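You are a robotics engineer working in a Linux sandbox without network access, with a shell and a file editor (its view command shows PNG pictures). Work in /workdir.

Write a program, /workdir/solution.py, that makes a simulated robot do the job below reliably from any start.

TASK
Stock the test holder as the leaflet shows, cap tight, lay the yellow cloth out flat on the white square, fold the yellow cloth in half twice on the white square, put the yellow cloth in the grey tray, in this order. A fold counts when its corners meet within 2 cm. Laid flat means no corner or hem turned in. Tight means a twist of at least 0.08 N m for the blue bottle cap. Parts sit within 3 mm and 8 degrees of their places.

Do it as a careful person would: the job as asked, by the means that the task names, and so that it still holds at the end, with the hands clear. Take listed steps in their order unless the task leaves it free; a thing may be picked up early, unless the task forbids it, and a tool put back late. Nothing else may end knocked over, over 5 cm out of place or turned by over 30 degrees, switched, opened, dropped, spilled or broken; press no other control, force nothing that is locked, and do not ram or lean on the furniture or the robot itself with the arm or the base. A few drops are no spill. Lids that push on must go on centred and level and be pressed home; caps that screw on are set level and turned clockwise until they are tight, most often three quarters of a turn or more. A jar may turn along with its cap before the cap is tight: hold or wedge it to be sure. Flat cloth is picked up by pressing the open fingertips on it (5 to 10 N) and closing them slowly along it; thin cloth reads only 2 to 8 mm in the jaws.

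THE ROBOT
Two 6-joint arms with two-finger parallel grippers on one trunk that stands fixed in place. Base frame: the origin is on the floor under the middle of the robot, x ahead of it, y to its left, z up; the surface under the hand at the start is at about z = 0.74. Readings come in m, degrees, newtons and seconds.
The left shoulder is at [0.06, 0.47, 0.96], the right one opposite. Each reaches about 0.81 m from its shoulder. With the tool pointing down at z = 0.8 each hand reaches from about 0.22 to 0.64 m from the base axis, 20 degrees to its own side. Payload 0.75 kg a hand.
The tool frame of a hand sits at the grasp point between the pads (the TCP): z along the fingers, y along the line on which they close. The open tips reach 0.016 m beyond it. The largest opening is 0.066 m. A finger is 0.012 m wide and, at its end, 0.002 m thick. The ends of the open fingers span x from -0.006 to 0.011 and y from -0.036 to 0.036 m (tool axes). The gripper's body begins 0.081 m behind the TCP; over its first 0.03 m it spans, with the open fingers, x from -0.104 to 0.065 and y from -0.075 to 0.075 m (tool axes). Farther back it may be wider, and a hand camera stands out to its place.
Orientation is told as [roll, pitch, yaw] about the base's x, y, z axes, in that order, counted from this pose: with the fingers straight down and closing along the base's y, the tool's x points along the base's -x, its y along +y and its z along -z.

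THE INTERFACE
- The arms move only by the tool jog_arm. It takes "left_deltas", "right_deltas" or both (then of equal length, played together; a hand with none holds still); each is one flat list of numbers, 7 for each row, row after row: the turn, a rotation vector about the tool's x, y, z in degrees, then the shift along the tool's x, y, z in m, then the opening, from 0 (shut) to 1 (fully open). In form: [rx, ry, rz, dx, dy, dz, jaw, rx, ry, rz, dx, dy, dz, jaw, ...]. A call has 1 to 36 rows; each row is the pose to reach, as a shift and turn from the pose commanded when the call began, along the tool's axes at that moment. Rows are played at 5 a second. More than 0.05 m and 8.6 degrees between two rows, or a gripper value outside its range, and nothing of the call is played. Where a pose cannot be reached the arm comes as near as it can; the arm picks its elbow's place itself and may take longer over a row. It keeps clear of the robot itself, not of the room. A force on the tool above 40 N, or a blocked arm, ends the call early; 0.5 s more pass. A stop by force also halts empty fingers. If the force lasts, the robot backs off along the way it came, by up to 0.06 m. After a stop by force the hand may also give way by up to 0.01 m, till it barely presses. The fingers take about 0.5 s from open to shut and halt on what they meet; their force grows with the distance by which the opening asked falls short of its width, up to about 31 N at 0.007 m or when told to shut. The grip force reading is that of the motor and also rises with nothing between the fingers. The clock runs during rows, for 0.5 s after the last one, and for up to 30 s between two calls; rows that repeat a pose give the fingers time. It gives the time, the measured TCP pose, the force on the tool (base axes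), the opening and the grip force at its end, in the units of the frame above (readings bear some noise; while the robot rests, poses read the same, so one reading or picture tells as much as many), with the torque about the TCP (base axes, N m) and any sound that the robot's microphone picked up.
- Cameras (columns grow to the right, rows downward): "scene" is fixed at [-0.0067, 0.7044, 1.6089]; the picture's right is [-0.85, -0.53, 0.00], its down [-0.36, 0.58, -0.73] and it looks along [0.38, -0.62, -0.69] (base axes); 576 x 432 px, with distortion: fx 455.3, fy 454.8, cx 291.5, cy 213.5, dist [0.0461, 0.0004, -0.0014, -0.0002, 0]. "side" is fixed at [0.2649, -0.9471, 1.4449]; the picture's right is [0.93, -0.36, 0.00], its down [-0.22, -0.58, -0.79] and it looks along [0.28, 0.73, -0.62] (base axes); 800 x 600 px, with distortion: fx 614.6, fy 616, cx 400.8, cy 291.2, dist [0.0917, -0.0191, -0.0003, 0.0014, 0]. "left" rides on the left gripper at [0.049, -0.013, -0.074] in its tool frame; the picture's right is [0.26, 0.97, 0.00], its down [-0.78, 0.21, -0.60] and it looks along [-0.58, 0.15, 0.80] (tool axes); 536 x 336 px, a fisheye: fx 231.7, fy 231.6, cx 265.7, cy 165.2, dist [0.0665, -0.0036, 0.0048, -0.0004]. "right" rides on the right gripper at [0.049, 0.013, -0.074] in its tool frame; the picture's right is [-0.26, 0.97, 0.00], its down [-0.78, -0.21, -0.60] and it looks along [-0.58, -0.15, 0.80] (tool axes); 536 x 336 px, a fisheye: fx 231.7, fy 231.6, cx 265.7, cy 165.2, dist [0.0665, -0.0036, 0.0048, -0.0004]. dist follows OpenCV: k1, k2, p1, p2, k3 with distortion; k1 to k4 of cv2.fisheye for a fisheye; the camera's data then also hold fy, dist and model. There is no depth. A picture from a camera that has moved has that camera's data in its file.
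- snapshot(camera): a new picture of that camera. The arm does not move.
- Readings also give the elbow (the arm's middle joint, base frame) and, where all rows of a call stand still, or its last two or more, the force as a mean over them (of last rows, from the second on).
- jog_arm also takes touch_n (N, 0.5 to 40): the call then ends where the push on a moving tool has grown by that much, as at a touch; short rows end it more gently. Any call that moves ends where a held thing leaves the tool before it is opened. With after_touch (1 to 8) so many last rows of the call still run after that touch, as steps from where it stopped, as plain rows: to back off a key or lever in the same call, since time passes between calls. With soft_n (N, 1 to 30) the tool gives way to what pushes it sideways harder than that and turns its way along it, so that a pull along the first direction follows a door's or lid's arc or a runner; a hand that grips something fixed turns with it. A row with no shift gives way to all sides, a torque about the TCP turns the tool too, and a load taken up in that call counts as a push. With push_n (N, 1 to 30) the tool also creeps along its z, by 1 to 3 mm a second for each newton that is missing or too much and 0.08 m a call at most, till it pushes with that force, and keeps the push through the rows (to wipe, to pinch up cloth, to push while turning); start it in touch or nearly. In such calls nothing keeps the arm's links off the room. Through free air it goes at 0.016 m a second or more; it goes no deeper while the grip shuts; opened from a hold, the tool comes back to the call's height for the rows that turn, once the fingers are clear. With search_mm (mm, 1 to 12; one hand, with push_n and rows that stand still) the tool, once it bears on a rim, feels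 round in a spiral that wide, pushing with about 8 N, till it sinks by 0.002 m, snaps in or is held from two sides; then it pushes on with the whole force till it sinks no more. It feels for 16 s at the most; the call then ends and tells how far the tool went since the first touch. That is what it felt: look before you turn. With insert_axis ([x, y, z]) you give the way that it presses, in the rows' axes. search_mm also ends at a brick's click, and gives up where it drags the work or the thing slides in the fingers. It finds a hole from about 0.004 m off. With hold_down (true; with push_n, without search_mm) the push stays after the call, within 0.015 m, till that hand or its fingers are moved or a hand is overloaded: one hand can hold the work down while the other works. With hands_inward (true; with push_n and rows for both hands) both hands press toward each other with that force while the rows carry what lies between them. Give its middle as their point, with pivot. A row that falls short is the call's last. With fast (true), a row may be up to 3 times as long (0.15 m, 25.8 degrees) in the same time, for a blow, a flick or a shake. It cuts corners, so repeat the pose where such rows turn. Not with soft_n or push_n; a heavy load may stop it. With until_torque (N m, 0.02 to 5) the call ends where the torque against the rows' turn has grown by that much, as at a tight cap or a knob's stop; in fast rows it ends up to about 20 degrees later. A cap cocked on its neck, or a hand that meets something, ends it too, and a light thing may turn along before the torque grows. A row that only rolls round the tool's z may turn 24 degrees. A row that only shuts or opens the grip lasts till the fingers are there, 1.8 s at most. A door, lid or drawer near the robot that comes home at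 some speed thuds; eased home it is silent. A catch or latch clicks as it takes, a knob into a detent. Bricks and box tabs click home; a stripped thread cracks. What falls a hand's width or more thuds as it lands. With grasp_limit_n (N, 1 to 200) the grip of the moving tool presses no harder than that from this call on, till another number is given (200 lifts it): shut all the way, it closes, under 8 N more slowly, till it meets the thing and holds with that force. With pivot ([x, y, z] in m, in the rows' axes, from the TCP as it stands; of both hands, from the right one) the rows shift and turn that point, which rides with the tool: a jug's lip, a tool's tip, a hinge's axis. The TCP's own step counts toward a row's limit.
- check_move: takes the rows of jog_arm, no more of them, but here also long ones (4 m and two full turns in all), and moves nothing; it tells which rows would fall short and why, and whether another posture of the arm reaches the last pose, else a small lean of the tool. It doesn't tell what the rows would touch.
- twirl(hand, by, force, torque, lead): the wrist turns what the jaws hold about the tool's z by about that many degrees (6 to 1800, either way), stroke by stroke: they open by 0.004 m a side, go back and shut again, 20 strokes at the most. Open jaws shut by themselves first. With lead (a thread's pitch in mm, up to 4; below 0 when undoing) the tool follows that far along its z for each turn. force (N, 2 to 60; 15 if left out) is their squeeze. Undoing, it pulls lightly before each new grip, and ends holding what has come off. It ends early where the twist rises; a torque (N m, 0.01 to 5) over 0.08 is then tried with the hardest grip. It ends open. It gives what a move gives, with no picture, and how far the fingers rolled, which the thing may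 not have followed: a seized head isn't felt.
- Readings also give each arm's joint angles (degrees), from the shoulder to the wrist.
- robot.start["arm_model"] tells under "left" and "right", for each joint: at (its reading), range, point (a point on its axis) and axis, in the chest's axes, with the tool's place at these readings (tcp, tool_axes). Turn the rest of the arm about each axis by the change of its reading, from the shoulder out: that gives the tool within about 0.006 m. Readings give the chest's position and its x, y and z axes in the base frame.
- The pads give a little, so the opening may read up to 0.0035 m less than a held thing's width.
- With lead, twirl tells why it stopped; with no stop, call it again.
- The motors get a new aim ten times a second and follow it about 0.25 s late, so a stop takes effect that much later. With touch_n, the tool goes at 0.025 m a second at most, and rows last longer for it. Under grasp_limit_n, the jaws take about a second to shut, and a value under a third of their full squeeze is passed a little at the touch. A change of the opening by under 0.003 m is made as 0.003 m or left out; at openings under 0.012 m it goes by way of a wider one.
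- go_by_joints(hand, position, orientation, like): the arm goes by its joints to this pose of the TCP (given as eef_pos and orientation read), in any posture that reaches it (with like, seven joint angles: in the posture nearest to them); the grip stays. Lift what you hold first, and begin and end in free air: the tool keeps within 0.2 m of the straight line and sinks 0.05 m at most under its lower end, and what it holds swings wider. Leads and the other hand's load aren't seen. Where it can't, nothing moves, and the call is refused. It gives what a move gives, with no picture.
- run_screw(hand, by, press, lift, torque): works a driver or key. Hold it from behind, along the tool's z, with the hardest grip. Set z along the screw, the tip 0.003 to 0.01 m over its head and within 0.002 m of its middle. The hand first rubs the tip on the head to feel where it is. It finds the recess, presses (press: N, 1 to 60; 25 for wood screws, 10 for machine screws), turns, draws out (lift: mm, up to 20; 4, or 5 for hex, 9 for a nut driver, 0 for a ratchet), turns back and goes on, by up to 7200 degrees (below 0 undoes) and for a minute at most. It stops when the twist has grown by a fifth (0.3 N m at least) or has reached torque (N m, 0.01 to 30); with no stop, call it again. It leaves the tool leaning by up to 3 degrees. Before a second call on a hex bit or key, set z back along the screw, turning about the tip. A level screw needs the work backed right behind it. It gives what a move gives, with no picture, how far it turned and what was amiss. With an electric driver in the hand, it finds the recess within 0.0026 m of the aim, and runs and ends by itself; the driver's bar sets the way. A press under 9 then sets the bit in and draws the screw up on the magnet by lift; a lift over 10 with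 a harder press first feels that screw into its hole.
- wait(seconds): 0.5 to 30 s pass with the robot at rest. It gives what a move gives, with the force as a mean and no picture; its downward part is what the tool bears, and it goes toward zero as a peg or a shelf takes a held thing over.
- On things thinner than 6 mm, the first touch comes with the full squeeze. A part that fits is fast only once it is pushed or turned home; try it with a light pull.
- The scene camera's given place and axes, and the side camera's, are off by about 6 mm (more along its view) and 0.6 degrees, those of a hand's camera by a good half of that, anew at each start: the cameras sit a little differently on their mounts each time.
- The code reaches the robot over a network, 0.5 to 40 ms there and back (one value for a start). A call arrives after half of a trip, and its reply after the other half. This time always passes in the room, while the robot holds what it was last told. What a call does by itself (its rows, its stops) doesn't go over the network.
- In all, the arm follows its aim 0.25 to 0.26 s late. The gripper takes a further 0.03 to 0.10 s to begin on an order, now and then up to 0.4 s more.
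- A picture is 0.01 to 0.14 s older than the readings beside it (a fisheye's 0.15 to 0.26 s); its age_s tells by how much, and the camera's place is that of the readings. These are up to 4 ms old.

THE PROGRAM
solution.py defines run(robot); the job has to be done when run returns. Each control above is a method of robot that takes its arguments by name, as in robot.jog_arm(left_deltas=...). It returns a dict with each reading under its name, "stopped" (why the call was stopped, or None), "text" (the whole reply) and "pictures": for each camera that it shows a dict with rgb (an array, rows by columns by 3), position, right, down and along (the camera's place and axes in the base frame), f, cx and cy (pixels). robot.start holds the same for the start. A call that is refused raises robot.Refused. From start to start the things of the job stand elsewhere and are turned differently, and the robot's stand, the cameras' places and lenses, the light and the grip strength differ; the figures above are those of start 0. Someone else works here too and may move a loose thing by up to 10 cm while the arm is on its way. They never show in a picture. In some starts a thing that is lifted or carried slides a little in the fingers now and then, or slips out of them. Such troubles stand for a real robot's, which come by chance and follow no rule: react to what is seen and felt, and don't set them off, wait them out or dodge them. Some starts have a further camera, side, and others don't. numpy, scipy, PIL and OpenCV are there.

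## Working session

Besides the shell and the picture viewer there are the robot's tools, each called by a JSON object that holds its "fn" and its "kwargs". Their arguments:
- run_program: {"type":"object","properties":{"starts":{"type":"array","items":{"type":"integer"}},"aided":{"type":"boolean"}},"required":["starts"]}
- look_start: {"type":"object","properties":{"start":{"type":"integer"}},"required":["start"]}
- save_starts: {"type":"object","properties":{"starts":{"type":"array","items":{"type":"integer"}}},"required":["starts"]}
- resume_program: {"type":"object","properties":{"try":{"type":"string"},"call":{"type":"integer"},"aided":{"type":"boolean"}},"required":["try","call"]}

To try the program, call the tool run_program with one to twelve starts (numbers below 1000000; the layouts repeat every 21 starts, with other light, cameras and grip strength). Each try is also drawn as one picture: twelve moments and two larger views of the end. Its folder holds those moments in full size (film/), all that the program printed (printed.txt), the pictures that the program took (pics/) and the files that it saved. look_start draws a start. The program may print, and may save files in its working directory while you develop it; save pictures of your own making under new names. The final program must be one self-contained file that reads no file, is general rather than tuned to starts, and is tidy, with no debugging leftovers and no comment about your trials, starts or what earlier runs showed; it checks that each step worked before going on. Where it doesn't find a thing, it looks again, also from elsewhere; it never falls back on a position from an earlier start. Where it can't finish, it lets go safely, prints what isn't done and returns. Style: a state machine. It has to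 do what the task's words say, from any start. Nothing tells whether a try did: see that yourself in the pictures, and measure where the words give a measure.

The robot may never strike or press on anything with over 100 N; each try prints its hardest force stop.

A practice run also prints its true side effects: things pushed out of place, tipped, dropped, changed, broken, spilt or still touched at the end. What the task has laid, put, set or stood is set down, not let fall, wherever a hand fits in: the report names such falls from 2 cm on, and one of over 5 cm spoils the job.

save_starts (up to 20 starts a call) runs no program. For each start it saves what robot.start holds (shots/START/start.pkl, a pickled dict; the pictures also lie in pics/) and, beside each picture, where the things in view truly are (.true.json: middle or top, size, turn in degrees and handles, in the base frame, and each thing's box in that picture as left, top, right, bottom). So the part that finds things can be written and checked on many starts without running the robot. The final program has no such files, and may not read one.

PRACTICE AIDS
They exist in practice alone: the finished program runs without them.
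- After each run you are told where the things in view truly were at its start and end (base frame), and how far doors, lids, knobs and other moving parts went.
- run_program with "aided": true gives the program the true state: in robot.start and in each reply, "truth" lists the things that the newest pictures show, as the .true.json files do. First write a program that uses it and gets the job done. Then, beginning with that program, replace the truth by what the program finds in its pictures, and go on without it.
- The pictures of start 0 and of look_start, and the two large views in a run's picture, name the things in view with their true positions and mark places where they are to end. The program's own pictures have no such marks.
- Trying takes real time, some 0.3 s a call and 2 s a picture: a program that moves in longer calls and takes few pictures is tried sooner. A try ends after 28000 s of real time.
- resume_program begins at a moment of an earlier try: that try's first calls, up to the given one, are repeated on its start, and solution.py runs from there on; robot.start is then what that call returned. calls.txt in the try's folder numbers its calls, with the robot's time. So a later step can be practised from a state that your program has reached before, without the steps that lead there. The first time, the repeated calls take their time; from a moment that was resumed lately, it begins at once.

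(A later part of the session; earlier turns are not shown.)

```bash
cd /workdir; cat src/i_cloth.py
```

```text
# ---------------------------------------------------------------- seeing the cloth

CLOTH_GRID = Grid([0.18, -0.72], [0.76, 0.54], 0.002)
CLOTH_SIDE = 0.25


def flat(heading):
    return toward(heading)[:2]


class Tip:
    """A pointed place of the cloth's outline, and how much it differs from a corner that lies flat."""

    def __init__(self, point, inward, oddness):
        self.point, self.inward, self.oddness = point, inward, oddness


class Outline:
    """The cloth as seen from above."""

    def __init__(self, views, z):
        grid = CLOTH_GRID
        yellow, seen = np.ones(grid.shape, np.float32), np.zeros(grid.shape, bool)
        for view in views:
            sees, rgb = grid.look(view, z)
            yellow[sees] = np.minimum(yellow[sees], likeness("cloth", rgb))
            seen |= sees
        patches, count = ndimage.label(ndimage.binary_opening((yellow > 0.5) & seen, np.ones((3, 3))))
        sizes = np.bincount(patches.ravel())[1:]
        if not count or sizes.max() * grid.cell ** 2 < 0.003:
            raise Moved("the cloth is not to be seen")
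        self.mask = ndimage.binary_fill_holes(ndimage.binary_closing(patches == 1 + sizes.argmax(), iterations=2))
        self.whole = seen[ndimage.binary_dilation(self.mask, iterations=2)].mean() > 0.998
        self.measure()

    def measure(self):
        grid = CLOTH_GRID
        self.share, self.centre = self.mask.sum() * (grid.cell / CLOTH_SIDE) ** 2, grid.xy[self.mask].mean(0)
        self.inside = (ndimage.distance_transform_edt(self.mask) - ndimage.distance_transform_edt(~self.mask)) * grid.cell
        border = max(cv2.findContours(self.mask.astype(np.uint8), cv2.RETR_EXTERNAL, cv2.CHAIN_APPROX_NONE)[0], key=len)
        self.border = border[:, 0] * grid.cell + grid.low
        self.box = cv2.boxPoints(cv2.minAreaRect(self.border.astype(np.float32))).astype(float)
        self.sides = norm(self.box[1:3] - self.box[:2]) + grid.cell
        self.gaps = norm(self.box[:, None] - self.border).min(1)
        self.tips = self.find_tips()

    def depth_at(self, X):
        return CLOTH_GRID.read(self.inside + 1, X) - 1

    def reach(self, point, heading):
        """How far the cloth goes on from a point."""
        steps = np.arange(0.0, 0.4, 0.001)
        return steps[np.argmax(self.depth_at(point + steps[:, None] * flat(heading)) < 0)]

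    def axis_near(self, heading):
        """The heading along a side of the cloth that comes nearest to a given one."""
        return heading + wrap(4 * (heading_of(self.box[1] - self.box[0]) - heading)) / 4

    def widths(self, heading):
        """The cloth's length along a heading, near its one side, in the middle and near its other side."""
        spots = [self.centre + flat(heading + side) * max(self.reach(self.centre, heading + side) - 0.025, 0) * abs(side) / 90
                 for side in (90, 0, -90)]
        return np.array([self.reach(spot, heading) + self.reach(spot, heading + 180) for spot in spots])

    def folds(self):
        """How many times the cloth is neatly folded in half: 0 if it lies flat, None if it is in disorder."""
        widths = np.array([self.widths(self.axis_near(0) + turn) for turn in (0, 90)])
        halved = widths.mean(1) < 0.75 * CLOTH_SIDE
        least, most = np.where(halved, 0.115, 0.238), np.where(halved, 0.141 if halved.all() else 0.138, 0.27)
        neat = np.all((least < widths.min(1)) & (widths.max(1) < most)) and self.gaps.max() < 0.016
        return int(halved.sum()) if neat and (halved.any() or self.share > 1.0) else None

    def midway(self, point, heading):
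        """The middle of the cloth on a line through a point."""
        return point + flat(heading) * (self.reach(point, heading) - self.reach(point, heading + 180)) / 2

    def find_tips(self):
        lengths = np.r_[0, np.cumsum(norm(np.diff(self.border, axis=0)))]
        border = np.stack([np.interp(np.arange(0, lengths[-1], 0.002), lengths, column) for column in self.border.T], 1)
        smooth, angles = ndimage.gaussian_filter1d(border, 1.0, axis=0, mode="wrap"), []
        for reach in (26, 13):
            back, ahead = (unit(np.roll(smooth, k, 0) - smooth) for k in (reach, -reach))
            inward = unit(back + ahead)
            angles.append(np.where(self.depth_at(smooth + 0.008 * inward) > 0.002,
                                   np.degrees(np.arccos(np.clip(np.sum(back * ahead, 1), -1, 1))), 180))
        sharpest = (angles[1] == ndimage.minimum_filter1d(angles[1], 25, mode="wrap")) & (angles[1] < 150)
        return [Tip(border[k], inward[k], (abs(angles[0][k] - 93) + abs(angles[1][k] - 96)) / 40) for k in np.flatnonzero(sharpest)]

    def spot_near(self, point, closing, opening):
        """The place nearest to a point where both fingertips, closing along a heading, come down on cloth."""
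        spots = CLOTH_GRID.xy[self.mask]
        spots = spots[norm(spots - point) < 0.08]
        half = flat(closing) * opening / 2
        good = np.minimum(self.depth_at(spots + half), self.depth_at(spots - half)) > 0.009
        return spots[good][np.argmin(norm(spots[good] - point))] if good.any() else None

    def hems(self, tried):
        """Pairs of tips that may be the ends of one hem, with a cost for each, the likeliest first.
        Tips at the places that have been tried count as less likely."""
        pairs = []
        for first, second in itertools.combinations(self.tips, 2):
            span = second.point - first.point
            across = (self.border - first.point) @ unit([-span[1], span[0]])
            beyond = min(across.max(), -across.min())
            length = (norm(span) - CLOTH_SIDE) / (0.02 if norm(span) > CLOTH_SIDE else 0.1 - 0.08 * self.share)
            again = sum(norm(tip.point - xy) < 0.06 for tip in (first, second) for xy in tried)
            if norm(span) > 0.12:
                pairs.append((min(first.oddness, 2) + min(second.oddness, 2) + abs(length) + beyond / 0.02 + 1.2 * again, first, second))
        return sorted(pairs, key=lambda pair: pair[0])


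# ---------------------------------------------------------------- handling the cloth

class Pinch:
    """Where a hand takes the cloth; its fingers close across the heading. `inward` leads to more of the cloth."""

    def __init__(self, hands, arm, spot, heading, inward):
        self.arm, self.spot, self.heading, self.inward = arm, spot, heading, at_height(unit(inward), 0.0)
        self.cost, self.pose = hands.pose(arm, hands.point(spot), heading, level=True)
        if self.pose and hands.place.clearance([self.pose], hands.OPENING, cloth=False)[0] < 0.004:
            self.cost, self.pose = np.inf, None


class EdgePinch:
    """Takes all layers at an edge of the folded cloth: one fingertip presses on them, and the other, a little
    lower, scrapes over the bench toward it and pushes them up into a ridge."""

    OUTSIDE, INSIDE, PUSH, DRAG, MOST_TILT = 0.005, 0.04, 6.5, 2.5, 14.0

    def __init__(self, hands, arm, edge, inward, side, thickness):
        self.hands, self.arm, self.inward, self.thickness = hands, arm, toward(inward), thickness
        self.heading, self.sense, self.span = inward + side, -np.sign(side), self.OUTSIDE + self.INSIDE
        self.spot = edge + flat(inward) * self.INSIDE
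        self.cost, self.last = hands.pose(arm, hands.point(self.spot, thickness / 2), self.heading, True, self.tilt_at(0.0))
        self.pose = self.last and self.pose_at(self.span)
        if self.pose and (arm.joints_for(*self.pose, margin=1.0) is None
                          or hands.place.clearance([self.pose], self.span, cloth=False)[0] < 0.004):
            self.cost, self.pose = np.inf, None

    def tilt_at(self, opening):
        return self.sense * min(np.degrees(np.arctan2(self.thickness, opening + 0.002)), self.MOST_TILT)

    def pose_at(self, opening):
        (p, R), tip = self.last, self.hands.point(self.spot, self.thickness / 2)
        T = rotation(toward(self.heading) * np.radians(self.tilt_at(opening) - self.tilt_at(0.0)))
        return tip + T @ (p - tip) - self.inward * opening / 2, T @ R

    def push_at(self, opening, drag):
        q = self.arm.joints_for(*self.pose_at(opening), margin=-9.0)
        return self.arm.command_to_push(q, self.inward * drag - UP * self.PUSH)

    def take(self):
        hands, arm = self.hands, self.arm
        hands.place.park(hands.place.other(arm))
        hands.approach({arm: (self.pose[0] + UP * 0.06, self.pose[1])}, self.span)
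        hands.shift({arm: self.pose}, UP * 0.004, step=0.015)
        play({arm: [self.push_at(self.span, 0.0)]})
        note("down", (hands.tip(arm) - at_height(self.spot, hands.place.bench) + self.inward * self.span / 2) * 1e3)
        while True:
            openings = np.r_[np.linspace(arm.opening, 0.0, 2 + int(arm.opening / 0.004))[1:], 0.0]
            if play({arm: [self.push_at(opening, self.DRAG) for opening in openings]}, 0.0):
                break
            arm.check_stop()
            arm.jaw = arm.opening / arm.MAX_OPENING
        arm.grip(0.0, rows=2)
        note("shut", (hands.tip(arm) - at_height(self.spot, hands.place.bench)) * 1e3, arm.opening, arm.squeeze)


class Hands:
    """Handles cloth, with one hand or with both side by side."""

    OPENING, PUSH, THINNEST = 0.046, 4.0, 0.001
    TIP, TIP_WIDTH = np.array([0.004, 0.0, 0.016]), 0.0085

    def __init__(self, place):
        self.place = place

    def point(self, xy, height=0.0):
        return at_height(xy, self.place.bench + height)

    def pose(self, arm, tip, heading, level, tilt=0.0):
        """The cost and the pose that bring the fingertips to a point, closing across a heading. If `level`, the
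        line between them is tilted about that heading by no more than the given angle."""
        best, way = (np.inf, None), heading if level else arm.heading_to(tip)
        steepest = 55 + 29 * ramp(tip[2] - self.place.bench, 0.03, 0.12)
        for lean in np.arange(steepest, -40 if level else 0, -2):
            R = tool_axes(way, lean, heading - way)
            if R[2, 0] > np.sin(np.radians(steepest - 14)) and steepest < 70:
                continue
            R = rotation(toward(heading) * np.radians(tilt)) @ R
            p = tip - R @ self.TIP + UP * abs(R[2, 0]) * self.TIP_WIDTH / 2
            q = arm.joints_for(p, R)
            cost = np.inf if q is None else arm.strain(q) + (lean / 45) ** 2 + 0.2 - 0.9 * R[:, 2] @ toward(arm.heading_to(tip))
            if cost < best[0]:
                best = cost, (p, R)
        return best

    def tip(self, arm):
        p, R = arm.pose
        return p + R @ self.TIP

    def pinches(self, arm, outline, point, heading):
        """The ways to pinch the cloth near a point, the best first; it is best with the given heading."""
        ways = []
        for change in (0, 22, -22, 45, -45, 68, -68, 90):
            spot = outline.spot_near(point, heading + change + 90, self.OPENING)
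            for flip in (0, 180) if spot is not None else ():
                ways.append(Pinch(self, arm, spot, heading + change + flip, spot - point))
                ways[-1].cost += abs(change) / 25 + (norm(spot - point) - self.OPENING / 2 - 0.01) / 0.02
        return sorted((pinch for pinch in ways if pinch.pose), key=lambda pinch: pinch.cost)

    def approach(self, poses, opening):
        """Take each hand to a pose, whichever has to go first."""
        for attempt in range(4):
            try:
                for arm in list(poses)[::(-1) ** attempt]:
                    self.place.travel(arm, poses[arm], opening=opening)
                return
            except Blocked:
                if attempt == 3:
                    raise
                if attempt > 0:
                    self.place.park_both()

    def lead(self, ways, **options):
        """Lead the hands through their poses, and on to the last even if the cloth slips."""
        while not move(ways, **options):
            for arm in ways:
                arm.check_stop()
            arm, way = next(iter(ways.items()))
            nearest = int(np.argmin([norm(p - arm.pose[0]) for p, _ in way]))
            note("lead stopped", arm.reply["stopped"][8:40], [(a.opening, a.squeeze) for a in ways])
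            ways = {arm: way[nearest:] for arm, way in ways.items()}

    def shift(self, poses, vector, **options):
        self.lead({arm: [(p + vector, R)] for arm, (p, R) in poses.items()}, **options)

    def nip(self, poses, opening):
        """Press the open fingertips on the cloth, close them slowly along it and lift them a little."""
        self.shift(poses, UP * 0.003, step=0.015)
        pushes = {arm: [arm.command_to_push(arm.joints_for(*pose, margin=-9.0), -UP * self.PUSH)] for arm, pose in poses.items()}
        play(pushes)
        while not play({arm: push * (1 + int(max(arm.opening for arm in poses) / 0.004)) for arm, push in pushes.items()}, 0.0):
            for arm in poses:
                arm.check_stop()
                arm.jaw = arm.opening / arm.MAX_OPENING
        self.shift(poses, UP * 0.012, step=0.006, rest=2)
        note("took", opening, [(arm.hand[0], arm.opening) for arm in poses])

    def take(self, pinches, retry):
        """Pinch the cloth up with each hand; one that comes up empty may try again with a wider span."""
        poses = {pinch.arm: pinch.pose for pinch in pinches}
        if len(poses) == 1:
            self.place.park(self.place.other(*poses))
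        self.approach({arm: (p + UP * 0.06, R) for arm, (p, R) in poses.items()}, self.OPENING)
        self.nip(poses, self.OPENING)
        for pinch in pinches if retry else ():
            arm, (p, R) = pinch.arm, pinch.pose
            if arm.opening < self.THINNEST and arm.joints_for(p + pinch.inward * 0.01, R) is not None:
                arm.move([(p + UP * 0.03, R)])
                arm.grip(self.OPENING + 0.012)
                self.nip({arm: (p + pinch.inward * 0.01, R)}, self.OPENING + 0.012)
        if min(arm.opening for arm in poses) < self.THINNEST:
            self.open_out(poses)
            raise Moved("the fingers did not get hold of the cloth")

    def open_out(self, poses, ends=None):
        """Open the fingertips lightly pressed down, which flattens what they pinched; they may glide on meanwhile."""
        def at(share, *heights):
            return {arm: [(p + UP * height, R) for height in heights for p, R in [between(pose, (ends or poses)[arm], share)]]
                    for arm, pose in poses.items()}

        self.lead(at(0.0, -0.006), step=0.005)
        self.lead(at(0.15, -0.006), step=0.012, opening=0.014)
        self.lead(at(0.55, -0.006), step=0.006, rest=0 if ends else 4, opening=self.OPENING + 0.003)
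        if ends:
            self.lead(at(1.0, -0.006), step=0.008)
        self.lead(at(0.9, 0.015, 0.06), step=0.02)

    def stretch(self):
        """Draw the hands apart until the cloth between them is taut. Gives their distance."""
        left, right = arms = self.place.arms
        poses, span = [arm.pose for arm in arms], self.tip(left) - self.tip(right)
< truncated lines 286-442 >
... max(self.width, 0.2))[0]:
                break
        self.rate(self.rise + self.fall + self.glide_end(), max(self.width, 0.2))

    @classmethod
    def plan(cls, hands, outline, tips, home):
        options = []
        for ends in (tips, tips[::-1]):
            along = heading_of(ends[0].point - ends[1].point)
            if abs(wrap(90 - along)) < 125:
                options += itertools.product(*(hands.pinches(arm, outline, tip.point, along)[:5] for arm, tip in zip(hands.place.arms, ends)))
        options = [pair for pair in sorted(options, key=lambda pair: pair[0].cost + pair[1].cost)
                   if Arm.gap_to(*hands.place.arms, *(pinch.arm.joints_for(*pinch.pose) for pinch in pair)) > 0.02]
        return cls.best((cls(hands, outline, pair, home) for pair in options[:10]), "lay the cloth down", 1)

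    def run(self):
        hands = self.hands
        hands.take(self.pinches, retry=True)
        self.follow(self.rise, self.width, 0.035)
        width = hands.stretch() + 0.002
        if not self.works(self.ways(self.fall + self.glide_end(), width)[0], {arm: arm.pose for arm in hands.place.arms}):
            width = max(self.width, 0.2)
        self.follow(self.fall[:-1], width, 0.028)
        self.follow(self.fall[-1:], width, 0.01)
        self.let_go(width)


class Lift(Course):
    """Lifts the heaped cloth clear of everything and sets it down elsewhere."""

    def __init__(self, hands, pinch, middle):
        super().__init__(hands, [pinch], 0.0)
        self.middle, arm = middle, pinch.arm
        over = [xy - flat(arm.heading_to(xy)) * max(arm.distance_to(xy) - 0.6, 0) for xy in (self.here, middle)]
        self.stations = [(self.here, 0.1, 0.0), (over[0], 0.3, 0.0), (over[1], 0.3, 0.0), (middle, 0.04, 0.0)]
        self.rate(self.stations)

    @classmethod
    def plan(cls, hands, outline, middle):
        pinches = [pinch for arm in hands.place.arms for pinch in hands.pinches(arm, outline, outline.centre, arm.heading_to(outline.centre))]
        return cls.best((cls(hands, pinch, middle) for pinch in sorted(pinches, key=lambda pinch: pinch.cost)), "lift the cloth", 1)

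    def run(self):
        self.hands.take(self.pinches, retry=False)
        self.follow(self.stations, 0.0, 0.03)
        self.hands.lead(self.ways([(self.middle, 0.1, 0.0)], 0.0)[0], step=0.012, opening=Arm.MAX_OPENING)


class Slide(Course):
    """Presses the fingertips on a corner of the open cloth and draws it over the bench, which pulls its hems out.
    The cloth swings in behind the fingers as a trailer does."""

    INSIDE, PUSH, DRAG, TRAIL = 0.02, 4.5, 2.5, 0.22
    HALF_DIAGONAL = CLOTH_SIDE / np.sqrt(2)

    def __init__(self, hands, pinch, end, turn, middle):
        super().__init__(hands, [pinch], turn)
        self.end, self.middle = end, middle
        self.rate([(end, 0.0, 1.0), (end, 0.06, 1.0)])

    @classmethod
    def options(cls, hands, tip, outward, aim, least):
        """The slides by a corner, each with a cost for what it leaves to be done."""
        place, spot = hands.place, tip.point - flat(outward) * cls.INSIDE
        for swerve, run in itertools.product(np.arange(-24, 25, 4), np.arange(least, 0.2, 0.005)):
            turn = swerve - 2 * np.degrees(np.arctan(np.tan(np.radians(swerve / 2)) * np.exp(-run / cls.TRAIL)))
            end, diagonals = spot + run * flat(outward + swerve), np.array([flat(outward + turn + side) for side in (0, 90)])
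            middle = end - diagonals[0] * (cls.HALF_DIAGONAL - cls.INSIDE)
            short, long = np.sort(np.abs(diagonals @ (aim - middle)))
            cost = short / 0.01 + 3 * ramp(long, 0.003, 0.025) + (long + run) / 0.1 + abs(wrap(4 * (outward + turn - 45))) / 12
            yield cost + abs(swerve) / 20, spot, end, turn, middle, middle + cls.HALF_DIAGONAL * np.vstack([diagonals, -diagonals])

    @classmethod
    def plan(cls, hands, outline, aim, tried):
        place, options, least = hands.place, [], 0.02 if outline.folds() == 0 else 0.085
        for tip in (tip for tip in outline.tips if tip.oddness < 0.8):
            flaws = 2 * tip.oddness + 8 * any(norm(tip.point - xy) < 0.07 for xy in tried) if least > 0.02 else 0.0
            outward = outline.axis_near(heading_of(-tip.inward) - 45) + 45
            options += [(cost + flaws, *rest) for cost, *rest in cls.options(hands, tip, outward, aim, least)]

        def courses():
            for _, spot, end, turn, middle, corners in sorted(options, key=lambda option: option[0]):
                arm = min(place.arms, key=lambda arm: max(arm.distance_to(spot), arm.distance_to(end)))
                hems = hands.point(np.linspace(corners, np.roll(corners, 1, 0), 8), 0.008)
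                if (max(arm.distance_to(spot), arm.distance_to(end)) < 0.72 and place.room_at(hems, cloth=False).min() > 0
                        and place.square.own(hems)[..., 0].min() > -Square.HALF - 0.04):
                    for heading in arm.heading_to((spot + end) / 2) + np.array([0, 30, -30]):
                        yield cls(hands, Pinch(hands, arm, spot, heading, spot - end), end, turn, middle)

        return cls.best(itertools.islice(courses(), 90), "slide the cloth", 1)

    def run(self):
        hands, pinch = self.hands, self.pinches[0]
        hands.place.park(hands.place.other(pinch.arm))
        hands.approach({pinch.arm: (pinch.pose[0] + UP * 0.05, pinch.pose[1])}, 0.004)
        hands.shift({pinch.arm: pinch.pose}, UP * 0.003, step=0.015)
        hands.shift({pinch.arm: pinch.pose}, 0.0, force=-UP * self.PUSH)
        hands.lead(self.ways([(self.end, 0.0, 1.0)], 0.0)[0], step=0.01, force=-UP * self.PUSH - pinch.inward * self.DRAG)
        note("slid", (hands.tip(pinch.arm) - hands.point(self.end)) * 1e3)
        hands.lead(self.ways([(self.end, 0.015, 1.0), (self.end, 0.06, 1.0)], 0.0)[0], step=0.025)


class Spreading:
    """Chooses the steps that lead to a flat cloth on the square. It is opened up at a home where both hands reach
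    it well, and slid from there to its aim."""

    def __init__(self, hands):
        self.hands, self.tried, self.shares = hands, [], []
        square = hands.place.square.origin[:2]
        for share in np.linspace(0, 1, 5):
            self.aim = square - [0.02 * share, 0.006 + 0.016 * share]
            if hands.pose(hands.place.arms[1], hands.point(self.aim - [0.0, 0.1]), 90, True)[1]:
                break
        self.home = np.array([min(square[0] + 0.015, 0.45), min(self.aim[1] - 0.06, 0.04)])

    def slide(self, outline):
        """A slide, for as long as the cloth is nearly flat and slides do it good."""
        gains = len(self.shares) < 2 or outline.share > self.shares[-2] + 0.02
        if outline.share > 0.8 and abs(outline.axis_near(0)) < 25 and (gains or outline.folds() == 0 and len(self.shares) < 8):
            with contextlib.suppress(NoWay):
                return Slide.plan(self.hands, outline, self.aim, self.tried)

    def lay(self, outline):
        """The likeliest way to lay the cloth out by one of its hems."""
        best = np.inf, None
        for cost, *tips in outline.hems(self.tried)[:5] if norm(outline.centre - self.home) < 0.13 or outline.share > 0.6 else ():
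            if cost > min(best[0] - 1, 7):
                break
            with contextlib.suppress(Failed):
                lay = Lay.plan(self.hands, outline, tips, self.home)
                best = min(best, (cost + 0.4 * lay.cost, lay), key=lambda option: option[0])
        return best[1]

    def fetch(self, outline):
        """A way to bring the cloth home: it is lifted off the tray, or drawn over the bench."""
        middle = self.home if norm(outline.centre - self.home) > 0.05 else self.home + [0.0, 0.08]
        if np.abs(self.hands.place.tray.own(self.hands.point(outline.centre))[:2]).max() < Tray.HALF + 0.03:
            return Lift.plan(self.hands, outline, middle)
        return Tow.plan(self.hands, outline, middle, self.tried)

    def step(self, outline):
        """Do the next step. Gives where the cloth should then be."""
        course = self.slide(outline) or self.lay(outline) or self.fetch(outline)
        note(course=course)
        self.shares = self.shares + [outline.share] if isinstance(course, Slide) else []
        self.tried += [pinch.spot for pinch in course.pinches]
        course.run()
        self.tried = [self.hands.tip(pinch.arm)[:2] for pinch in course.pinches]
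        return course.middle


class Fold(Course):
    """Lifts the cloth along its middle, so that its halves hang together, and lays them down along a heading."""

    def __init__(self, hands, pinches, turn, heading, edge):
        super().__init__(hands, pinches, turn)
        self.way, hang = flat(heading), CLOTH_SIDE / 2 - hands.OPENING / 2
        self.end = edge - self.way * hands.OPENING / 2
        start = self.end - self.way * (hang + 0.06)
        self.rise = [(self.here, 0.03, 0.0), (self.here, hang + 0.02, 0.0), (start, hang + 0.03, 1.0)]
        self.fall = [(self.end - self.way * 0.02, 0.024, 1.0), (self.end, 0.01, 1.0)]
        self.leave = [(self.end + self.way * ahead, height, 1.0) for ahead, height in ((0.01, 0.01), (0.028, 0.01), (0.028, 0.06))]
        self.rate(self.rise + self.fall + self.leave)

    @classmethod
    def first(cls, hands, outline, middle):
        """Both hands take the ends of the fold line; the fold comes to lie toward the robot."""
        along, choices = outline.axis_near(0), []
        for arm, side in zip(hands.place.arms, (along + 90, along - 90)):
            spot = outline.midway(outline.centre + flat(side) * (outline.reach(outline.centre, side) - 0.025), along)
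            spot = spot + flat(side) * (min(outline.reach(spot + flat(along) * hands.OPENING * half, side) for half in (0.5, -0.5)) - 0.012)
            choices.append([Pinch(hands, arm, spot, side + change + flip, -flat(side)) for change in (0, 8, -8, 16, -16) for flip in (0, 180)])
            for pinch in choices[-1]:
                pinch.cost += abs(wrap(2 * (pinch.heading - side))) / 24
        pairs = sorted(itertools.product(*choices), key=lambda pair: pair[0].cost + pair[1].cost)
        edge = middle - [CLOTH_SIDE / 2 - 0.005, 0.0]
        return cls.best((cls(hands, pair, -along, 180, edge) for pair in pairs[:12]), "fold the cloth", 2)

    def run(self):
        hands = self.hands
        hands.take(self.pinches, retry=False)
        self.follow(self.rise, self.width + 0.004, 0.02)
        self.follow(self.fall, self.width + 0.004, 0.018)
        hands.lead(self.ways(self.leave[:1], self.width + 0.004)[0], opening=0.02)
        hands.lead(self.ways(self.leave[1:], self.width + 0.004)[0], step=0.012)


class Flip(Course):
    """Takes one end of the once folded cloth and lays it over on the other."""

    THICKNESS, OFF_MIDDLE, SHORT, OPENING = 0.0014, 0.012, 0.002, 0.03

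    def __init__(self, hands, pinch, edge, length, turn):
        super().__init__(hands, [pinch], turn)
        end = length - pinch.INSIDE - self.SHORT

        def stations(*rows, share=0.0):
            return [(edge + pinch.inward[:2] * run, height, share, tilt * pinch.sense) for run, height, tilt in rows]

        self.over = stations((pinch.INSIDE, 0.012, 12), (pinch.INSIDE + 0.03, 0.05, 12), (length / 2, 0.068, 10))
        self.down = stations((end - 0.035, 0.048, 4), (end - 0.008, 0.022, 4), (end, 0.008, 4))
        self.leave = stations((end + 0.008, 0.008, 4), (end + 0.01, 0.009, 4))
        self.leave += stations((end + 0.055, 0.009, 4), (end + 0.055, 0.07, 4), share=1.0)
        self.rate(self.over + self.down + self.leave)

    @classmethod
    def plan(cls, hands, outline):
        along = outline.axis_near(-90)
        middle = outline.midway(outline.centre, along + 90) + flat(along + 90) * cls.OFF_MIDDLE
        back, ahead = outline.reach(middle, along + 180), outline.reach(middle, along)
        edge = middle - flat(along) * back
        pinches = [EdgePinch(hands, arm, edge, along, side, cls.THICKNESS) for arm in hands.place.arms for side in (90, -90)]
        return cls.best((cls(hands, pinch, edge, back + ahead, turn) for turn in (0, -12, -25) for pinch in pinches), "fold the cloth again", 2)

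    def run(self):
        hands, pinch = self.hands, self.pinches[0]
        pinch.take()
        self.follow(self.over, 0.0, 0.015)
        note(snap=pinch.arm)
        self.follow(self.down, 0.0, 0.012)
        hands.lead(self.ways(self.leave[:1], 0.0)[0], opening=self.OPENING)
        hands.lead(self.ways(self.leave[1:3], 0.0)[0], step=0.008)
        hands.lead(self.ways(self.leave[3:], 0.0)[0], step=0.02)


class Stow(Course):
    """Takes the folded cloth by an edge, and lays it into the tray along a heading, the same side up."""

    THICKNESS = 0.0016

    def __init__(self, hands, pinch, length, heading):
        super().__init__(hands, [pinch], wrap(heading + 180 - heading_of(pinch.inward)))
        inward, way, hang, tilt = pinch.inward[:2], flat(heading), length - pinch.INSIDE, pinch.tilt_at(0.0)
        tray = hands.place.tray.origin[:2]
        rim, end = tray - way * Tray.HALF, tray + way * (length / 2 - pinch.INSIDE + 0.003)
        self.rise = [(self.here, 0.012, 0.0, tilt), (self.here + inward * 0.012, 0.05, 0.0, tilt / 2)]
        self.carry = [(self.here + inward * 0.01 - [0.0, 0.07], 0.05, 0.3), (rim - way * 0.18, 0.05, 1.0)]
        self.fall = [(rim - way * 0.05, 0.055, 1.0), (rim + way * 0.02, 0.055, 1.0), (end - way * 0.02, 0.03, 1.0), (end, 0.014, 1.0)]
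        self.leave = [(end + way * 0.012, 0.009, 1.0), (end + way * 0.012, 0.07, 1.0)]
        self.rate(self.rise + self.carry + self.fall + self.leave)

    @classmethod
    def plan(cls, hands, outline):
        arm = min(hands.place.arms, key=lambda arm: arm.distance_to(hands.place.tray.origin))
        inward, heading = outline.axis_near(0), wrap(4 * heading_of(hands.place.tray.axes[:, 0])) / 4 - 90
        options = []
        for aside in (0.0, 0.008, 0.016, 0.024):
            middle = outline.midway(outline.centre, inward + 90) - flat(inward + 90) * aside
            back, ahead = outline.reach(middle, inward + 180), outline.reach(middle, inward)
            for side in (90, -90):
                pinch = EdgePinch(hands, arm, middle - flat(inward) * back, inward, side, cls.THICKNESS)
                pinch.cost += aside / 0.01
                options += [(pinch, back + ahead, heading)] * bool(pinch.pose)
        options.sort(key=lambda option: option[0].cost)
        return cls.best((cls(hands, *option) for option in options), "reach the tray")

    def run(self):
        hands, pinch = self.hands, self.pinches[0]
        pinch.take()
        self.follow(self.rise, 0.0, 0.012)
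        note(snap=pinch.arm)
        self.follow(self.carry, 0.0, 0.025)
        self.follow(self.fall, 0.0, 0.012)
        hands.lead(self.ways(self.leave[:1], 0.0)[0], opening=0.04, rest=3)
        hands.lead(self.ways(self.leave[1:], 0.0)[0], step=0.015)
```

```bash
cd /workdir; cat src/j_job.py; cat exp/x1.py; cat exp/dbg.py
```

```text
# ---------------------------------------------------------------- the job

class Job:
    """The state machine. Each state does one step, checks it, and gives the state that follows.

    survey -> choose_part -> pick_up -> (set_down | seat | put_cap_on -> tighten_cap) -> check_part -> choose_part ...
    -> inspect_cloth -> (spread | fold | fold_again | stow) -> inspect_cloth ... -> check_holder -> finish

    A fault in any state leads to recover, and from there to a new look at the bench or at the cloth.
    """

    MOST_SURVEYS, MOST_CLOTH_LOOKS = 12, 40
    SURVEY_SHIFTS = np.array([[0.0, 0.0, 0.0], [-0.02, 0.04, 0.01], [0.01, -0.04, 0.02]])

    def __init__(self, robot):
        self.place = Workplace(robot)
        self.hands = Hands(self.place)
        self.goal = self.carry = self.spreading = self.outline = self.cloth_at = None
        self.cap_tight = self.stowed = False
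        self.folds = -1
        self.surveys = self.misses = self.cloth_looks = 0

    def run(self):
        state = self.survey
        while state:
            note(state=state)
            try:
                state = state()
            except Exception as fault:
                print(f"{state.__name__.replace('_', ' ')}: {fault}")
                note(fault=fault)
                state = self.recover

    def open_goals(self):
        return [goal for goal in self.place.goals if goal not in self.place.seated or goal.shape is CAP and not self.cap_tight]

    @property
    def stocked(self):
        return bool(self.place.goals) and not self.open_goals()

    # ---- the holder

    def survey(self):
        place = self.place
        if self.surveys == self.MOST_SURVEYS:
            return self.finish
        self.surveys += 1
        views = place.look_round(self.SURVEY_SHIFTS[(self.surveys - 1) % len(self.SURVEY_SHIFTS)])
        if not place.calibrated:
            place.calibrate(views)
        place.find_fixtures(views)
        place.take_stock(views)
        self.cap_tight &= place.goals[1] in place.seated
        self.spreading = self.spreading or Spreading(self.hands)
        if place.heap.any():
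            self.cloth_at = np.median(BENCH_GRID.xy[place.heap > 0], axis=0)
        note(survey=self)
        return self.choose_part

    def choose_part(self):
        """Plan the next carry for the first part of the leaflet that is not yet in its place."""
        place = self.place
        if self.stocked:
            return self.inspect_cloth
        self.goal = goal = self.open_goals()[0]
        if goal in place.seated:
            place.seated.remove(goal)
            place.loose.append(Body(CAP, goal.at(0.002)))
        parts = sorted((part for part in place.loose if part.shape is goal.shape), key=lambda part: norm(part.middle - goal.foot))
        for roomy, part in itertools.product((True, False), parts):
            with contextlib.suppress(Failed):
                self.carry = Carry(place, Planner(place, part, goal, roomy).next_transfer())
                note(carry=self.carry)
                return self.pick_up
        self.misses += 1
        print(f"the {goal.shape.name} is " + ("out of reach" if parts else "not to be seen"))
        return self.survey if self.misses % 2 else self.uncover

    def uncover(self):
        """Lift the cloth aside, for a part may lie under it or too near it."""
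        place, outline = self.place, self.hands.find(self.cloth_spots(), 0.003)
        spots = [self.spreading.home + [x, y] for x in (-0.07, 0.0) for y in (-0.1, -0.05, 0.0, 0.05, 0.1)]
        things = [outline.centre, place.tray.origin[:2]] + [part.middle[:2] for part in place.loose]
        self.cloth_at = max(spots, key=lambda spot: norm(np.array(things) - spot).min())
        Lift.plan(self.hands, outline, self.cloth_at).run()
        return self.survey

    def pick_up(self):
        transfer = self.carry.transfer
        self.carry.pick_up()
        self.misses = 0
        if transfer.target is not self.goal:
            return self.set_down
        if self.goal.shape is not CAP:
            return self.seat
        return self.tighten_cap if norm(transfer.part.foot - self.goal.foot) < 0.003 else self.put_cap_on

    def set_down(self):
        self.carry.set_down()
        return self.choose_part

    def seat(self):
        self.carry.seat()
        return self.check_part

    def put_cap_on(self):
        self.carry.set_on_bottle()
        return self.tighten_cap

    def tighten_cap(self):
        self.carry.held = None
        self.cap_tight = Capping(self.place, self.carry.arm).tighten()
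        self.carry.let_go()
        return self.check_part

    def check_part(self):
        if not self.place.sits([self.place.look(self.carry.arm)], self.goal):
            raise Moved(f"the {self.goal.shape.name} is not seen in its place")
        self.place.seated.append(self.goal)
        if self.goal.shape is CAP and not self.cap_tight:
            raise Failed("the cap is not tight yet")
        return self.choose_part

    # ---- the cloth

    def cloth_spots(self):
        square, tray = self.place.square.origin[:2], self.place.tray.origin[:2]
        return [spot for spot in (self.cloth_at, (square + tray) / 2, square, tray) if spot is not None]

    def inspect_cloth(self):
        """See what stage the cloth has reached. Each fold counts only if the stage before it was seen on the square."""
        place = self.place
        if self.cloth_looks == self.MOST_CLOTH_LOOKS:
            return self.finish
        self.cloth_looks += 1
        place.heap[:] = 0.0
        self.outline = outline = self.hands.find(self.cloth_spots(), 0.003 + 0.002 * max(self.folds, 0))
        self.cloth_at, folds, hems = outline.centre, outline.folds(), self.hands.point(outline.border)
        on_square = np.abs(place.square.own(hems)[:, :2]).max() < Square.HALF + (0.012 if folds else 0.007)
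        note(outline=outline, job=self)
        if folds == self.folds == 2:
            self.stowed = np.abs(place.tray.own(hems)[:, :2]).max() < Tray.HALF + 0.006
            return self.check_holder if self.stowed else self.stow
        self.stowed = False
        if folds is not None and folds <= self.folds + 1 and on_square:
            self.folds = folds
            return (self.fold, self.fold_again, self.stow)[folds]
        self.folds = -1
        return self.spread

    def spread(self):
        self.cloth_at = self.spreading.step(self.outline)
        return self.inspect_cloth

    def fold(self):
        return self.follow(lambda: Fold.first(self.hands, self.outline, self.spreading.aim), self.outline.centre - [0.05, 0.0])

    def fold_again(self):
        return self.follow(lambda: Flip.plan(self.hands, self.outline), self.outline.centre - [0.0, 0.06])

    def stow(self):
        self.place.find_tray()
        return self.follow(lambda: Stow.plan(self.hands, self.outline), self.place.tray.origin[:2])

    def follow(self, plan, end):
        """Run a course with the cloth; where there is none from how it lies, it is laid out anew."""
        try:
            course = plan()
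        except NoWay as fault:
            print(fault)
            self.folds = -1
            return self.spread
        note(course=course)
        course.run()
        self.cloth_at = end
        return self.inspect_cloth

    # ---- the end

    def check_holder(self):
        place = self.place
        views = place.look_at(place.holder.origin)
        place.seated = [goal for goal in place.goals if place.sits(views, goal)]
        return self.finish if self.stocked else self.survey

    def put_down(self):
        if self.carry and self.carry.held:
                self.carry.put_back()
            self.carry.held = None
        for arm in self.place.arms:
                self.place.free(arm)

    def recover(self):
        self.put_down()
        return self.inspect_cloth if self.stocked else self.survey

    def finish(self):
        self.put_down()
            self.place.park_both()
        steps = {"stock the test holder": self.place.goals and len(self.place.seated) == len(self.place.goals),
                 "tighten the cap": self.cap_tight, "lay the cloth out flat": self.folds >= 0,
                 "fold the cloth twice": self.folds == 2, "put the cloth in the tray": self.stowed}
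        left = [step for step, done in steps.items() if not done]
        print("Not done: " + ", ".join(left) if left else "The job is done.")


def run(robot):
    Job(robot).run()

# ---- batch experiment
ST=int(re.search(r'start(\d+)',os.getcwd()).group(1)) if 'start' in os.getcwd() else 0; T0=time.time()
CLOTH_ONLY={38:'0a',41:'1a',42:'0b',51:'1b',34:'1a',89:'0b',59:'1b',62:'0a'}; VAR={**CLOTH_ONLY,22:'1b',29:'1a',23:'1b',39:'1a'}.get(ST,'1b')
def minutes(): return (time.time()-T0)/60
if ST in CLOTH_ONLY:
    def _choose(self):
        W=self.place; W.loose=[b for b in W.loose if b.middle[1]<-0.17 or b.middle[0]>0.66]; return self.inspect_cloth
    _choose.__name__='choose_part'; Job.choose_part=_choose; Job.stocked=property(lambda s:bool(s.place.goals))
def _check(self):
    print('STOWED',round(minutes(),1)); self.folds=-1; return self.spread
_check.__name__='check_holder'; Job.check_holder=_check
def rel(label,arms,origin,way):
    rb=D.rb; t=rb.tag; rb.tag='snap '+label
    for a in arms[::-1]: rb.snapshot(camera=a.hand)
    rb.tag=t; c=thing('yellow cloth'); a=arms[0]; H=D.job.hands
    if not c: print('    ',label,'no truth'); return
    C=np.array(c['own_corners']); n=np.array([-way[1],way[0]]); f=lambda X:mm([(X[:2]-origin)@way,(X[:2]-origin)@n,X[2]-.74])
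    print('    ',label,len(rb.log),'tip',f(H.tip(a)),round(a.opening*1e3,1),'top',mm(c['top_z']-.74),'corners',*[f(x) for x in C],'max',mm(max(norm(x-y) for x in C for y in C)))
def watch(hands,arm,target):
    W=hands.place
    for d in (0.2,0.24,0.28,0.32,0.36,0.4):
        for h in (-55,-70,-90):
            p=hands.point(target+flat(h)*d,0.085); R=tool_axes(h+180,12)
            if arm.joints_for(p,R) is not None and W.clearance([(p,R)],0.066,cloth=False)[0]>0.012:
                with contextlib.suppress(Failed): W.travel(arm,(p,R),opening=0.066); return
def close_to(P,goal):
    arm=P.arm
    while not play({arm:[P.push_at(o,P.DRAG) for o in np.r_[np.linspace(arm.opening,goal,2+int(max(arm.opening-goal,0)/0.004))[1:],goal]]},goal):
        arm.check_stop(); arm.jaw=arm.opening/arm.MAX_OPENING
def take(P,see=lambda label:None,before=lambda:None):
    hands,arm=P.hands,P.arm; hands.place.park(hands.place.other(arm))
    hands.approach({arm:(P.pose[0]+UP*0.06,P.pose[1])},P.span); before(); hands.shift({arm:P.pose},UP*0.004,step=0.015)
    play({arm:[P.push_at(P.span,0.0)]}); see('down'); close_to(P,0.026); see('26'); close_to(P,0.013); see('13')
    if VAR[0]=='0': close_to(P,0.0); arm.grip(0.0,rows=2)
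    else:
        play({arm:[P.push_at(0.006,P.DRAG)]},0.0,grasp_limit_n=7); arm.grip(0.0,rows=4)
    see('shut')
def unlimit(arm): arm.grip(arm.jaw*arm.MAX_OPENING,grasp_limit_n=200)
def flip_init(self,hands,pinch,edge,length,turn):
    _flip_init(self,hands,pinch,edge,length,turn); self.edge,self.length=edge,length
_flip_init=Flip.__init__; Flip.__init__=flip_init
def flip_run(self):
    hands,P=self.hands,self.pinches[0]; arm=P.arm; other=hands.place.other(arm); way=P.inward[:2]; far=self.edge+way*self.length; n=np.array([-way[1],way[0]])
    print('   VAR',VAR,'length',mm(self.length)); see=lambda label:rel(label,[arm,other],far,way); own=lambda label:rel(label,[arm],far,way)
    take(P,own,lambda:watch(hands,other,far)); self.follow(self.over,0.0,0.015); see('over')
    end=far-way*(P.INSIDE+self.SHORT); go=lambda S,**k:hands.lead(self.ways(S,0.0)[0],**k); s=P.sense
    if VAR[1]=='a':
        self.follow(self.down,0.0,0.012); see('landed'); go(self.leave[:1],opening=self.OPENING); see('opened'); go(self.leave[1:3],step=0.008); go(self.leave[3:],step=0.02)
    else:
        self.follow(self.down[:2]+[(end,0.015,0.0,2*s)],0.0,0.012); see('landed'); go([(end-way*0.02,0.02,0.0,2*s)],step=0.008,opening=0.06); see('opened'); go([(end-way*0.005,0.07,0.0,2*s)],step=0.02)
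    unlimit(arm); see('released')
    for k,off in enumerate((0.0,0.032)):
        a=far+n*off-way*0.063
        for share in (0.0,0.5,1.0):
            S=[(a-way*0.035,0.07,0.0,0.0),(a-way*0.035,0.02,0.0,0.0),(a,0.013,0.0,0.0),(a,0.002,0.0,0.0),(a+way*0.031,0.002,share,0.0),(a+way*0.031,0.07,share,4*s)]
            if self.ways(S,0.0)[0]: break
        else: print('no stroke'); continue
        go(S[:1],opening=0.004); go(S[1:3],step=0.012); own('hover'); go(S[3:4],step=0.012); go(S[3:4],force=-UP*3.5); go(S[4:5],step=0.003,force=-UP*3.5+P.inward*1.0,opening=0.066,rest=1); own('spread'); go(S[5:],step=0.02); see(f'stroke{k}')
Flip.run=flip_run
def stow_run(self):
    hands,P=self.hands,self.pinches[0]; arm=P.arm; tray=hands.place.tray.origin[:2]
    take(P); self.follow(self.rise,0.0,0.012); rel('rise',[arm],P.spot,P.inward[:2]); self.follow(self.carry,0.0,0.025); rel('carried',[arm],tray,flat(-90)); self.follow(self.fall,0.0,0.012)
    hands.lead(self.ways(self.leave[:1],0.0)[0],opening=0.04,rest=3); hands.lead(self.ways(self.leave[1:],0.0)[0],step=0.015); unlimit(arm); rel('left',[arm],tray,flat(-90))
Stow.run=stow_run
def fold_run(self):
    hands=self.hands; arms=hands.place.arms; see=lambda label:rel(label,arms[:1],self.here,flat(0)); print('     spots',[mm(p.spot) for p in self.pinches],'true',mm(np.array(thing('yellow cloth')['own_corners'])[:,:2]))
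    hands.take(self.pinches,retry=False); print('     tips',[mm(hands.tip(a)[:2]-p.spot) for a,p in zip(arms,self.pinches)]); self.follow(self.rise,self.width+0.004,0.02); see('hang'); self.follow(self.fall,self.width+0.004,0.018); see('landed')
    hands.lead(self.ways(self.leave[:1],self.width+0.004)[0],opening=0.02); hands.lead(self.ways(self.leave[1:],self.width+0.004)[0],step=0.012); see('left')
Fold.run=fold_run


# ---- dev harness
import pickle, traceback, os, re, sys, time
np.set_printoptions(precision=3,suppress=True,linewidth=190,legacy='1.25') if int(np.__version__.split('.')[0])>1 else np.set_printoptions(precision=3,suppress=True,linewidth=190)
class Rec:
    def __init__(s,robot):
        s._r=robot; s.start=robot.start; s.Refused=robot.Refused; s.log=[]; s.tag=''; s.things={}; s.t=0; s.see(robot.start)
    def see(s,r):
        s.t=r.get('t',s.t)
        if r.get('truth') and r.get('pictures'): s.truth=r['truth']
    def __getattr__(s,name):
        if name=='truth': return None
        f=getattr(s._r,name)
        def call(**kw):
            try: r=f(**kw)
            except s.Refused as e:
                s.log.append((name,kw,{'refused':str(e)},s.tag)); raise
            q=dict(r); q['pictures']={c:{k:(cv2.imencode('.png',v)[1] if k=='rgb' else v) for k,v in p.items()} for c,p in r.get('pictures',{}).items()}
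            if name!='snapshot' and not q['pictures']: q.pop('truth',None)
            s.see(r); s.log.append((name,kw,q,s.tag)); return r
        return call
    def save(s): pickle.dump((s.start,s.log),open('log.pkl','wb'))
D=type('D',(),dict(rb=None,views=[],shots=[],job=None,states=[]))
def thing(name):
    r=[t for t in D.rb.truth or [] if t['name']==name]
    return r[0] if r else None
def mm(x): return (np.array(x)*1e3).round().astype(int).tolist()
def cloth_truth():
    c=thing('yellow cloth')
    if not c: return None
    C=np.array(c['own_corners']); d=sorted(norm(C[i]-C[j]) for i in range(4) for j in range(i)); e=sorted(norm((C[i]-C[j])[:2]) for i in range(4) for j in range(i))
    return 'open',c['lies_open'],'top',mm(c['top_z']-.74),'d3',mm(d),'dxy',mm(e),'z',mm(C[:,2]-.74)
def snapshot_job(job):
    """all that is needed to go on from here in a resumed run"""
    W=job.place; b=lambda x:(x.shape.name,x.foot,x.axis)
    return dict(x=W.estimate.x,cov=W.estimate.cov,bench=W.bench,clutter=W.clutter.astype(np.float16),heap=W.heap.astype(np.float16),bare=W.bare,fix=[(k.origin,k.axes) for k in (W.holder,W.tray,W.square)],
        loose=[b(x) for x in W.loose],seated=[W.goals.index(g) for g in W.seated],jaws=[a.jaw for a in W.arms],commands=[(a.command,a.astray) for a in W.arms],tried=list(job.spreading.tried),
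        job={k:getattr(job,k) for k in ('cap_tight','stowed','folds','surveys','misses','cloth_looks','cloth_at')})
def restore(job,c):
    W=job.place; W.estimate.x,W.estimate.cov=c['x'],c['cov']; W.calibrated=True
    for a in W.arms: a.offsets=W.estimate[a.hand+' joints']
    W.bench,W.clutter,W.heap,W.bare=c['bench'],c['clutter'].astype(float),c['heap'].astype(float),c['bare']
    W.holder,W.tray,W.square=[k(*v) for k,v in zip((Holder,Tray,Square),c['fix'])]
    W.loose=[Body({s.name:s for s in GRIP_HEIGHT}[n],f_,a_) for n,f_,a_ in c['loose']]
    W.goals=W.holder.stock(); W.seated=[W.goals[k] for k in c['seated']]
    job.__dict__.update(c['job']); job.spreading=Spreading(job.hands); job.spreading.tried=list(c['tried'])
def note(*a,views=None,state=None,fault=None,survey=None,carry=None,course=None,outline=None,job=None,snap=None):
    rb=D.rb
    if a: print('     ',*a)
    if views: D.views=views
    if state:
        rb.tag=state.__name__; J=state.__self__
        if rb.tag in ('choose_part','inspect_cloth','survey') and J.spreading:
            D.states.append((len(rb.log)+D.base,round(rb.t,1),rb.tag,snapshot_job(J)))
    if fault: print('FAULT',len(rb.log)+D.base,[(a.hand[0],a.reply['stopped'][:70]) for a in D.job.place.arms if a.reply.get('stopped')]); (isinstance(fault,Failed) or traceback.print_exc(file=sys.stdout))
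    if fault and not isinstance(fault,Failed): raise KeyboardInterrupt
    if survey:
        W=survey.place; print(len(rb.log)+D.base,rb.t,'SURVEY bench',round(W.bench,4),'sq',mm(W.square.origin[:2]),'aim',mm(survey.spreading.aim),'tray',mm(W.tray.origin[:2]),'seated',len(W.seated),' '.join(f"{b.shape.name}{mm(b.middle)}{round(angle_between(b.axis,UP)) or ''}" for b in W.loose).replace(', ',','))
    if carry:
        T=carry.transfer; print(len(rb.log)+D.base,rb.t,T.part.shape.name,T.arm.hand,mm(T.part.middle),'direct' if T.target is D.job.goal else mm(T.target.middle),'lean',[round(angle_between(x[1][:,2],-UP)) for x in (T.pick,T.place)],'askew',round(abs(90-angle_between(T.part.axis,T.pick[1][:,1]))))
    if course:
        C=course; print('  ',type(C).__name__,round(C.cost,1),[(p.arm.hand[0],mm(p.spot),round(wrap(p.heading))) for p in C.pinches],'turn',round(C.turn),'way',getattr(C,'way',''))
        if D.shots: D.shots[-1]['marks']+=[(p.spot,p.heading) for p in C.pinches]
    if snap: t=rb.tag; rb.tag='snap'; rb.snapshot(camera=snap.hand); rb.tag=t
    if outline:
        O=outline; a=O.axis_near(0); W=job.place
        print(len(rb.log)+D.base,rb.t,'CLOTH',O.folds(),round(O.share,2),'' if O.whole else 'PART',mm(O.centre),round(a),mm(O.widths(a)),mm(O.widths(a+90)),'gaps',mm(O.gaps),'sq',mm(np.abs(W.square.own(at_height(O.box,0))[:,:2]).max()),'tray',mm(np.abs(W.tray.own(at_height(O.box,0))[:,:2]).max()),'\n    true',*cloth_truth() or '')
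        g=CLOTH_GRID; tot=np.zeros(g.shape+(3,)); w=np.zeros(g.shape)
        for v in D.views:
            seen,rgb=g.look(v,W.bench+.003); k=(0.3/norm(at_height(g.xy[seen],.74)-v.t))**8; tot[seen]+=rgb*k[:,None]; w[seen]+=k
        D.shots.append(dict(im=np.clip(tot/(w[...,None]+1e-9),0,255).astype(np.uint8),border=O.border,centre=O.centre,area=O.share,true=thing('yellow cloth'),call=len(rb.log)+D.base,marks=[],mask=O.mask))
    if state and os.path.exists('/workdir/exp/stop.txt'):
        try: stop=eval(open('/workdir/exp/stop.txt').read() or 'False',dict(globals(),J=state.__self__,S=state.__name__,t=rb.t))
        except Exception: stop=False
        if stop: print('STOPPED'); raise KeyboardInterrupt
def run(robot):
    sys.stdout=open('out.txt','w',buffering=1); D.rb=rb=Rec(robot); D.base=0; st=int(re.search(r'start(\d+)',os.getcwd()).group(1))
    try:
        if robot.start['t']>1:
            import glob
            for f in sorted(glob.glob(f'/workdir/runs/*_start{st}/states.pkl'),reverse=True):
                start,S=pickle.load(open(f,'rb')); m=[x for x in S if abs(x[1]-robot.start['t'])<0.06]
                if m: break
            D.base,_,name,c=m[0]; rb.start=start; D.job=job=Job(rb); restore(job,c); r=rb.wait(seconds=0.5)
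            for a,j,(cmd,astray) in zip(job.place.arms,c['jaws'],c['commands']): a.read(r); a.jaw,a.command,a.astray=j,cmd,astray
            print('RESUMED',f,name); first=getattr(job,name); survey=job.survey
            def once(): del job.survey; return first
            once.__self__=job; job.survey=once
        else: D.job=job=Job(rb)
        job.run()
    except BaseException: traceback.print_exc(file=sys.stdout,limit=0 if isinstance(sys.exc_info()[1],KeyboardInterrupt) else None)
    finally:
        print('END',len(rb.log)+D.base,rb.t); rb.save(); pickle.dump(D.shots,open('shots.pkl','wb')); pickle.dump((dict(rb.start),D.states),open('states.pkl','wb'))
```

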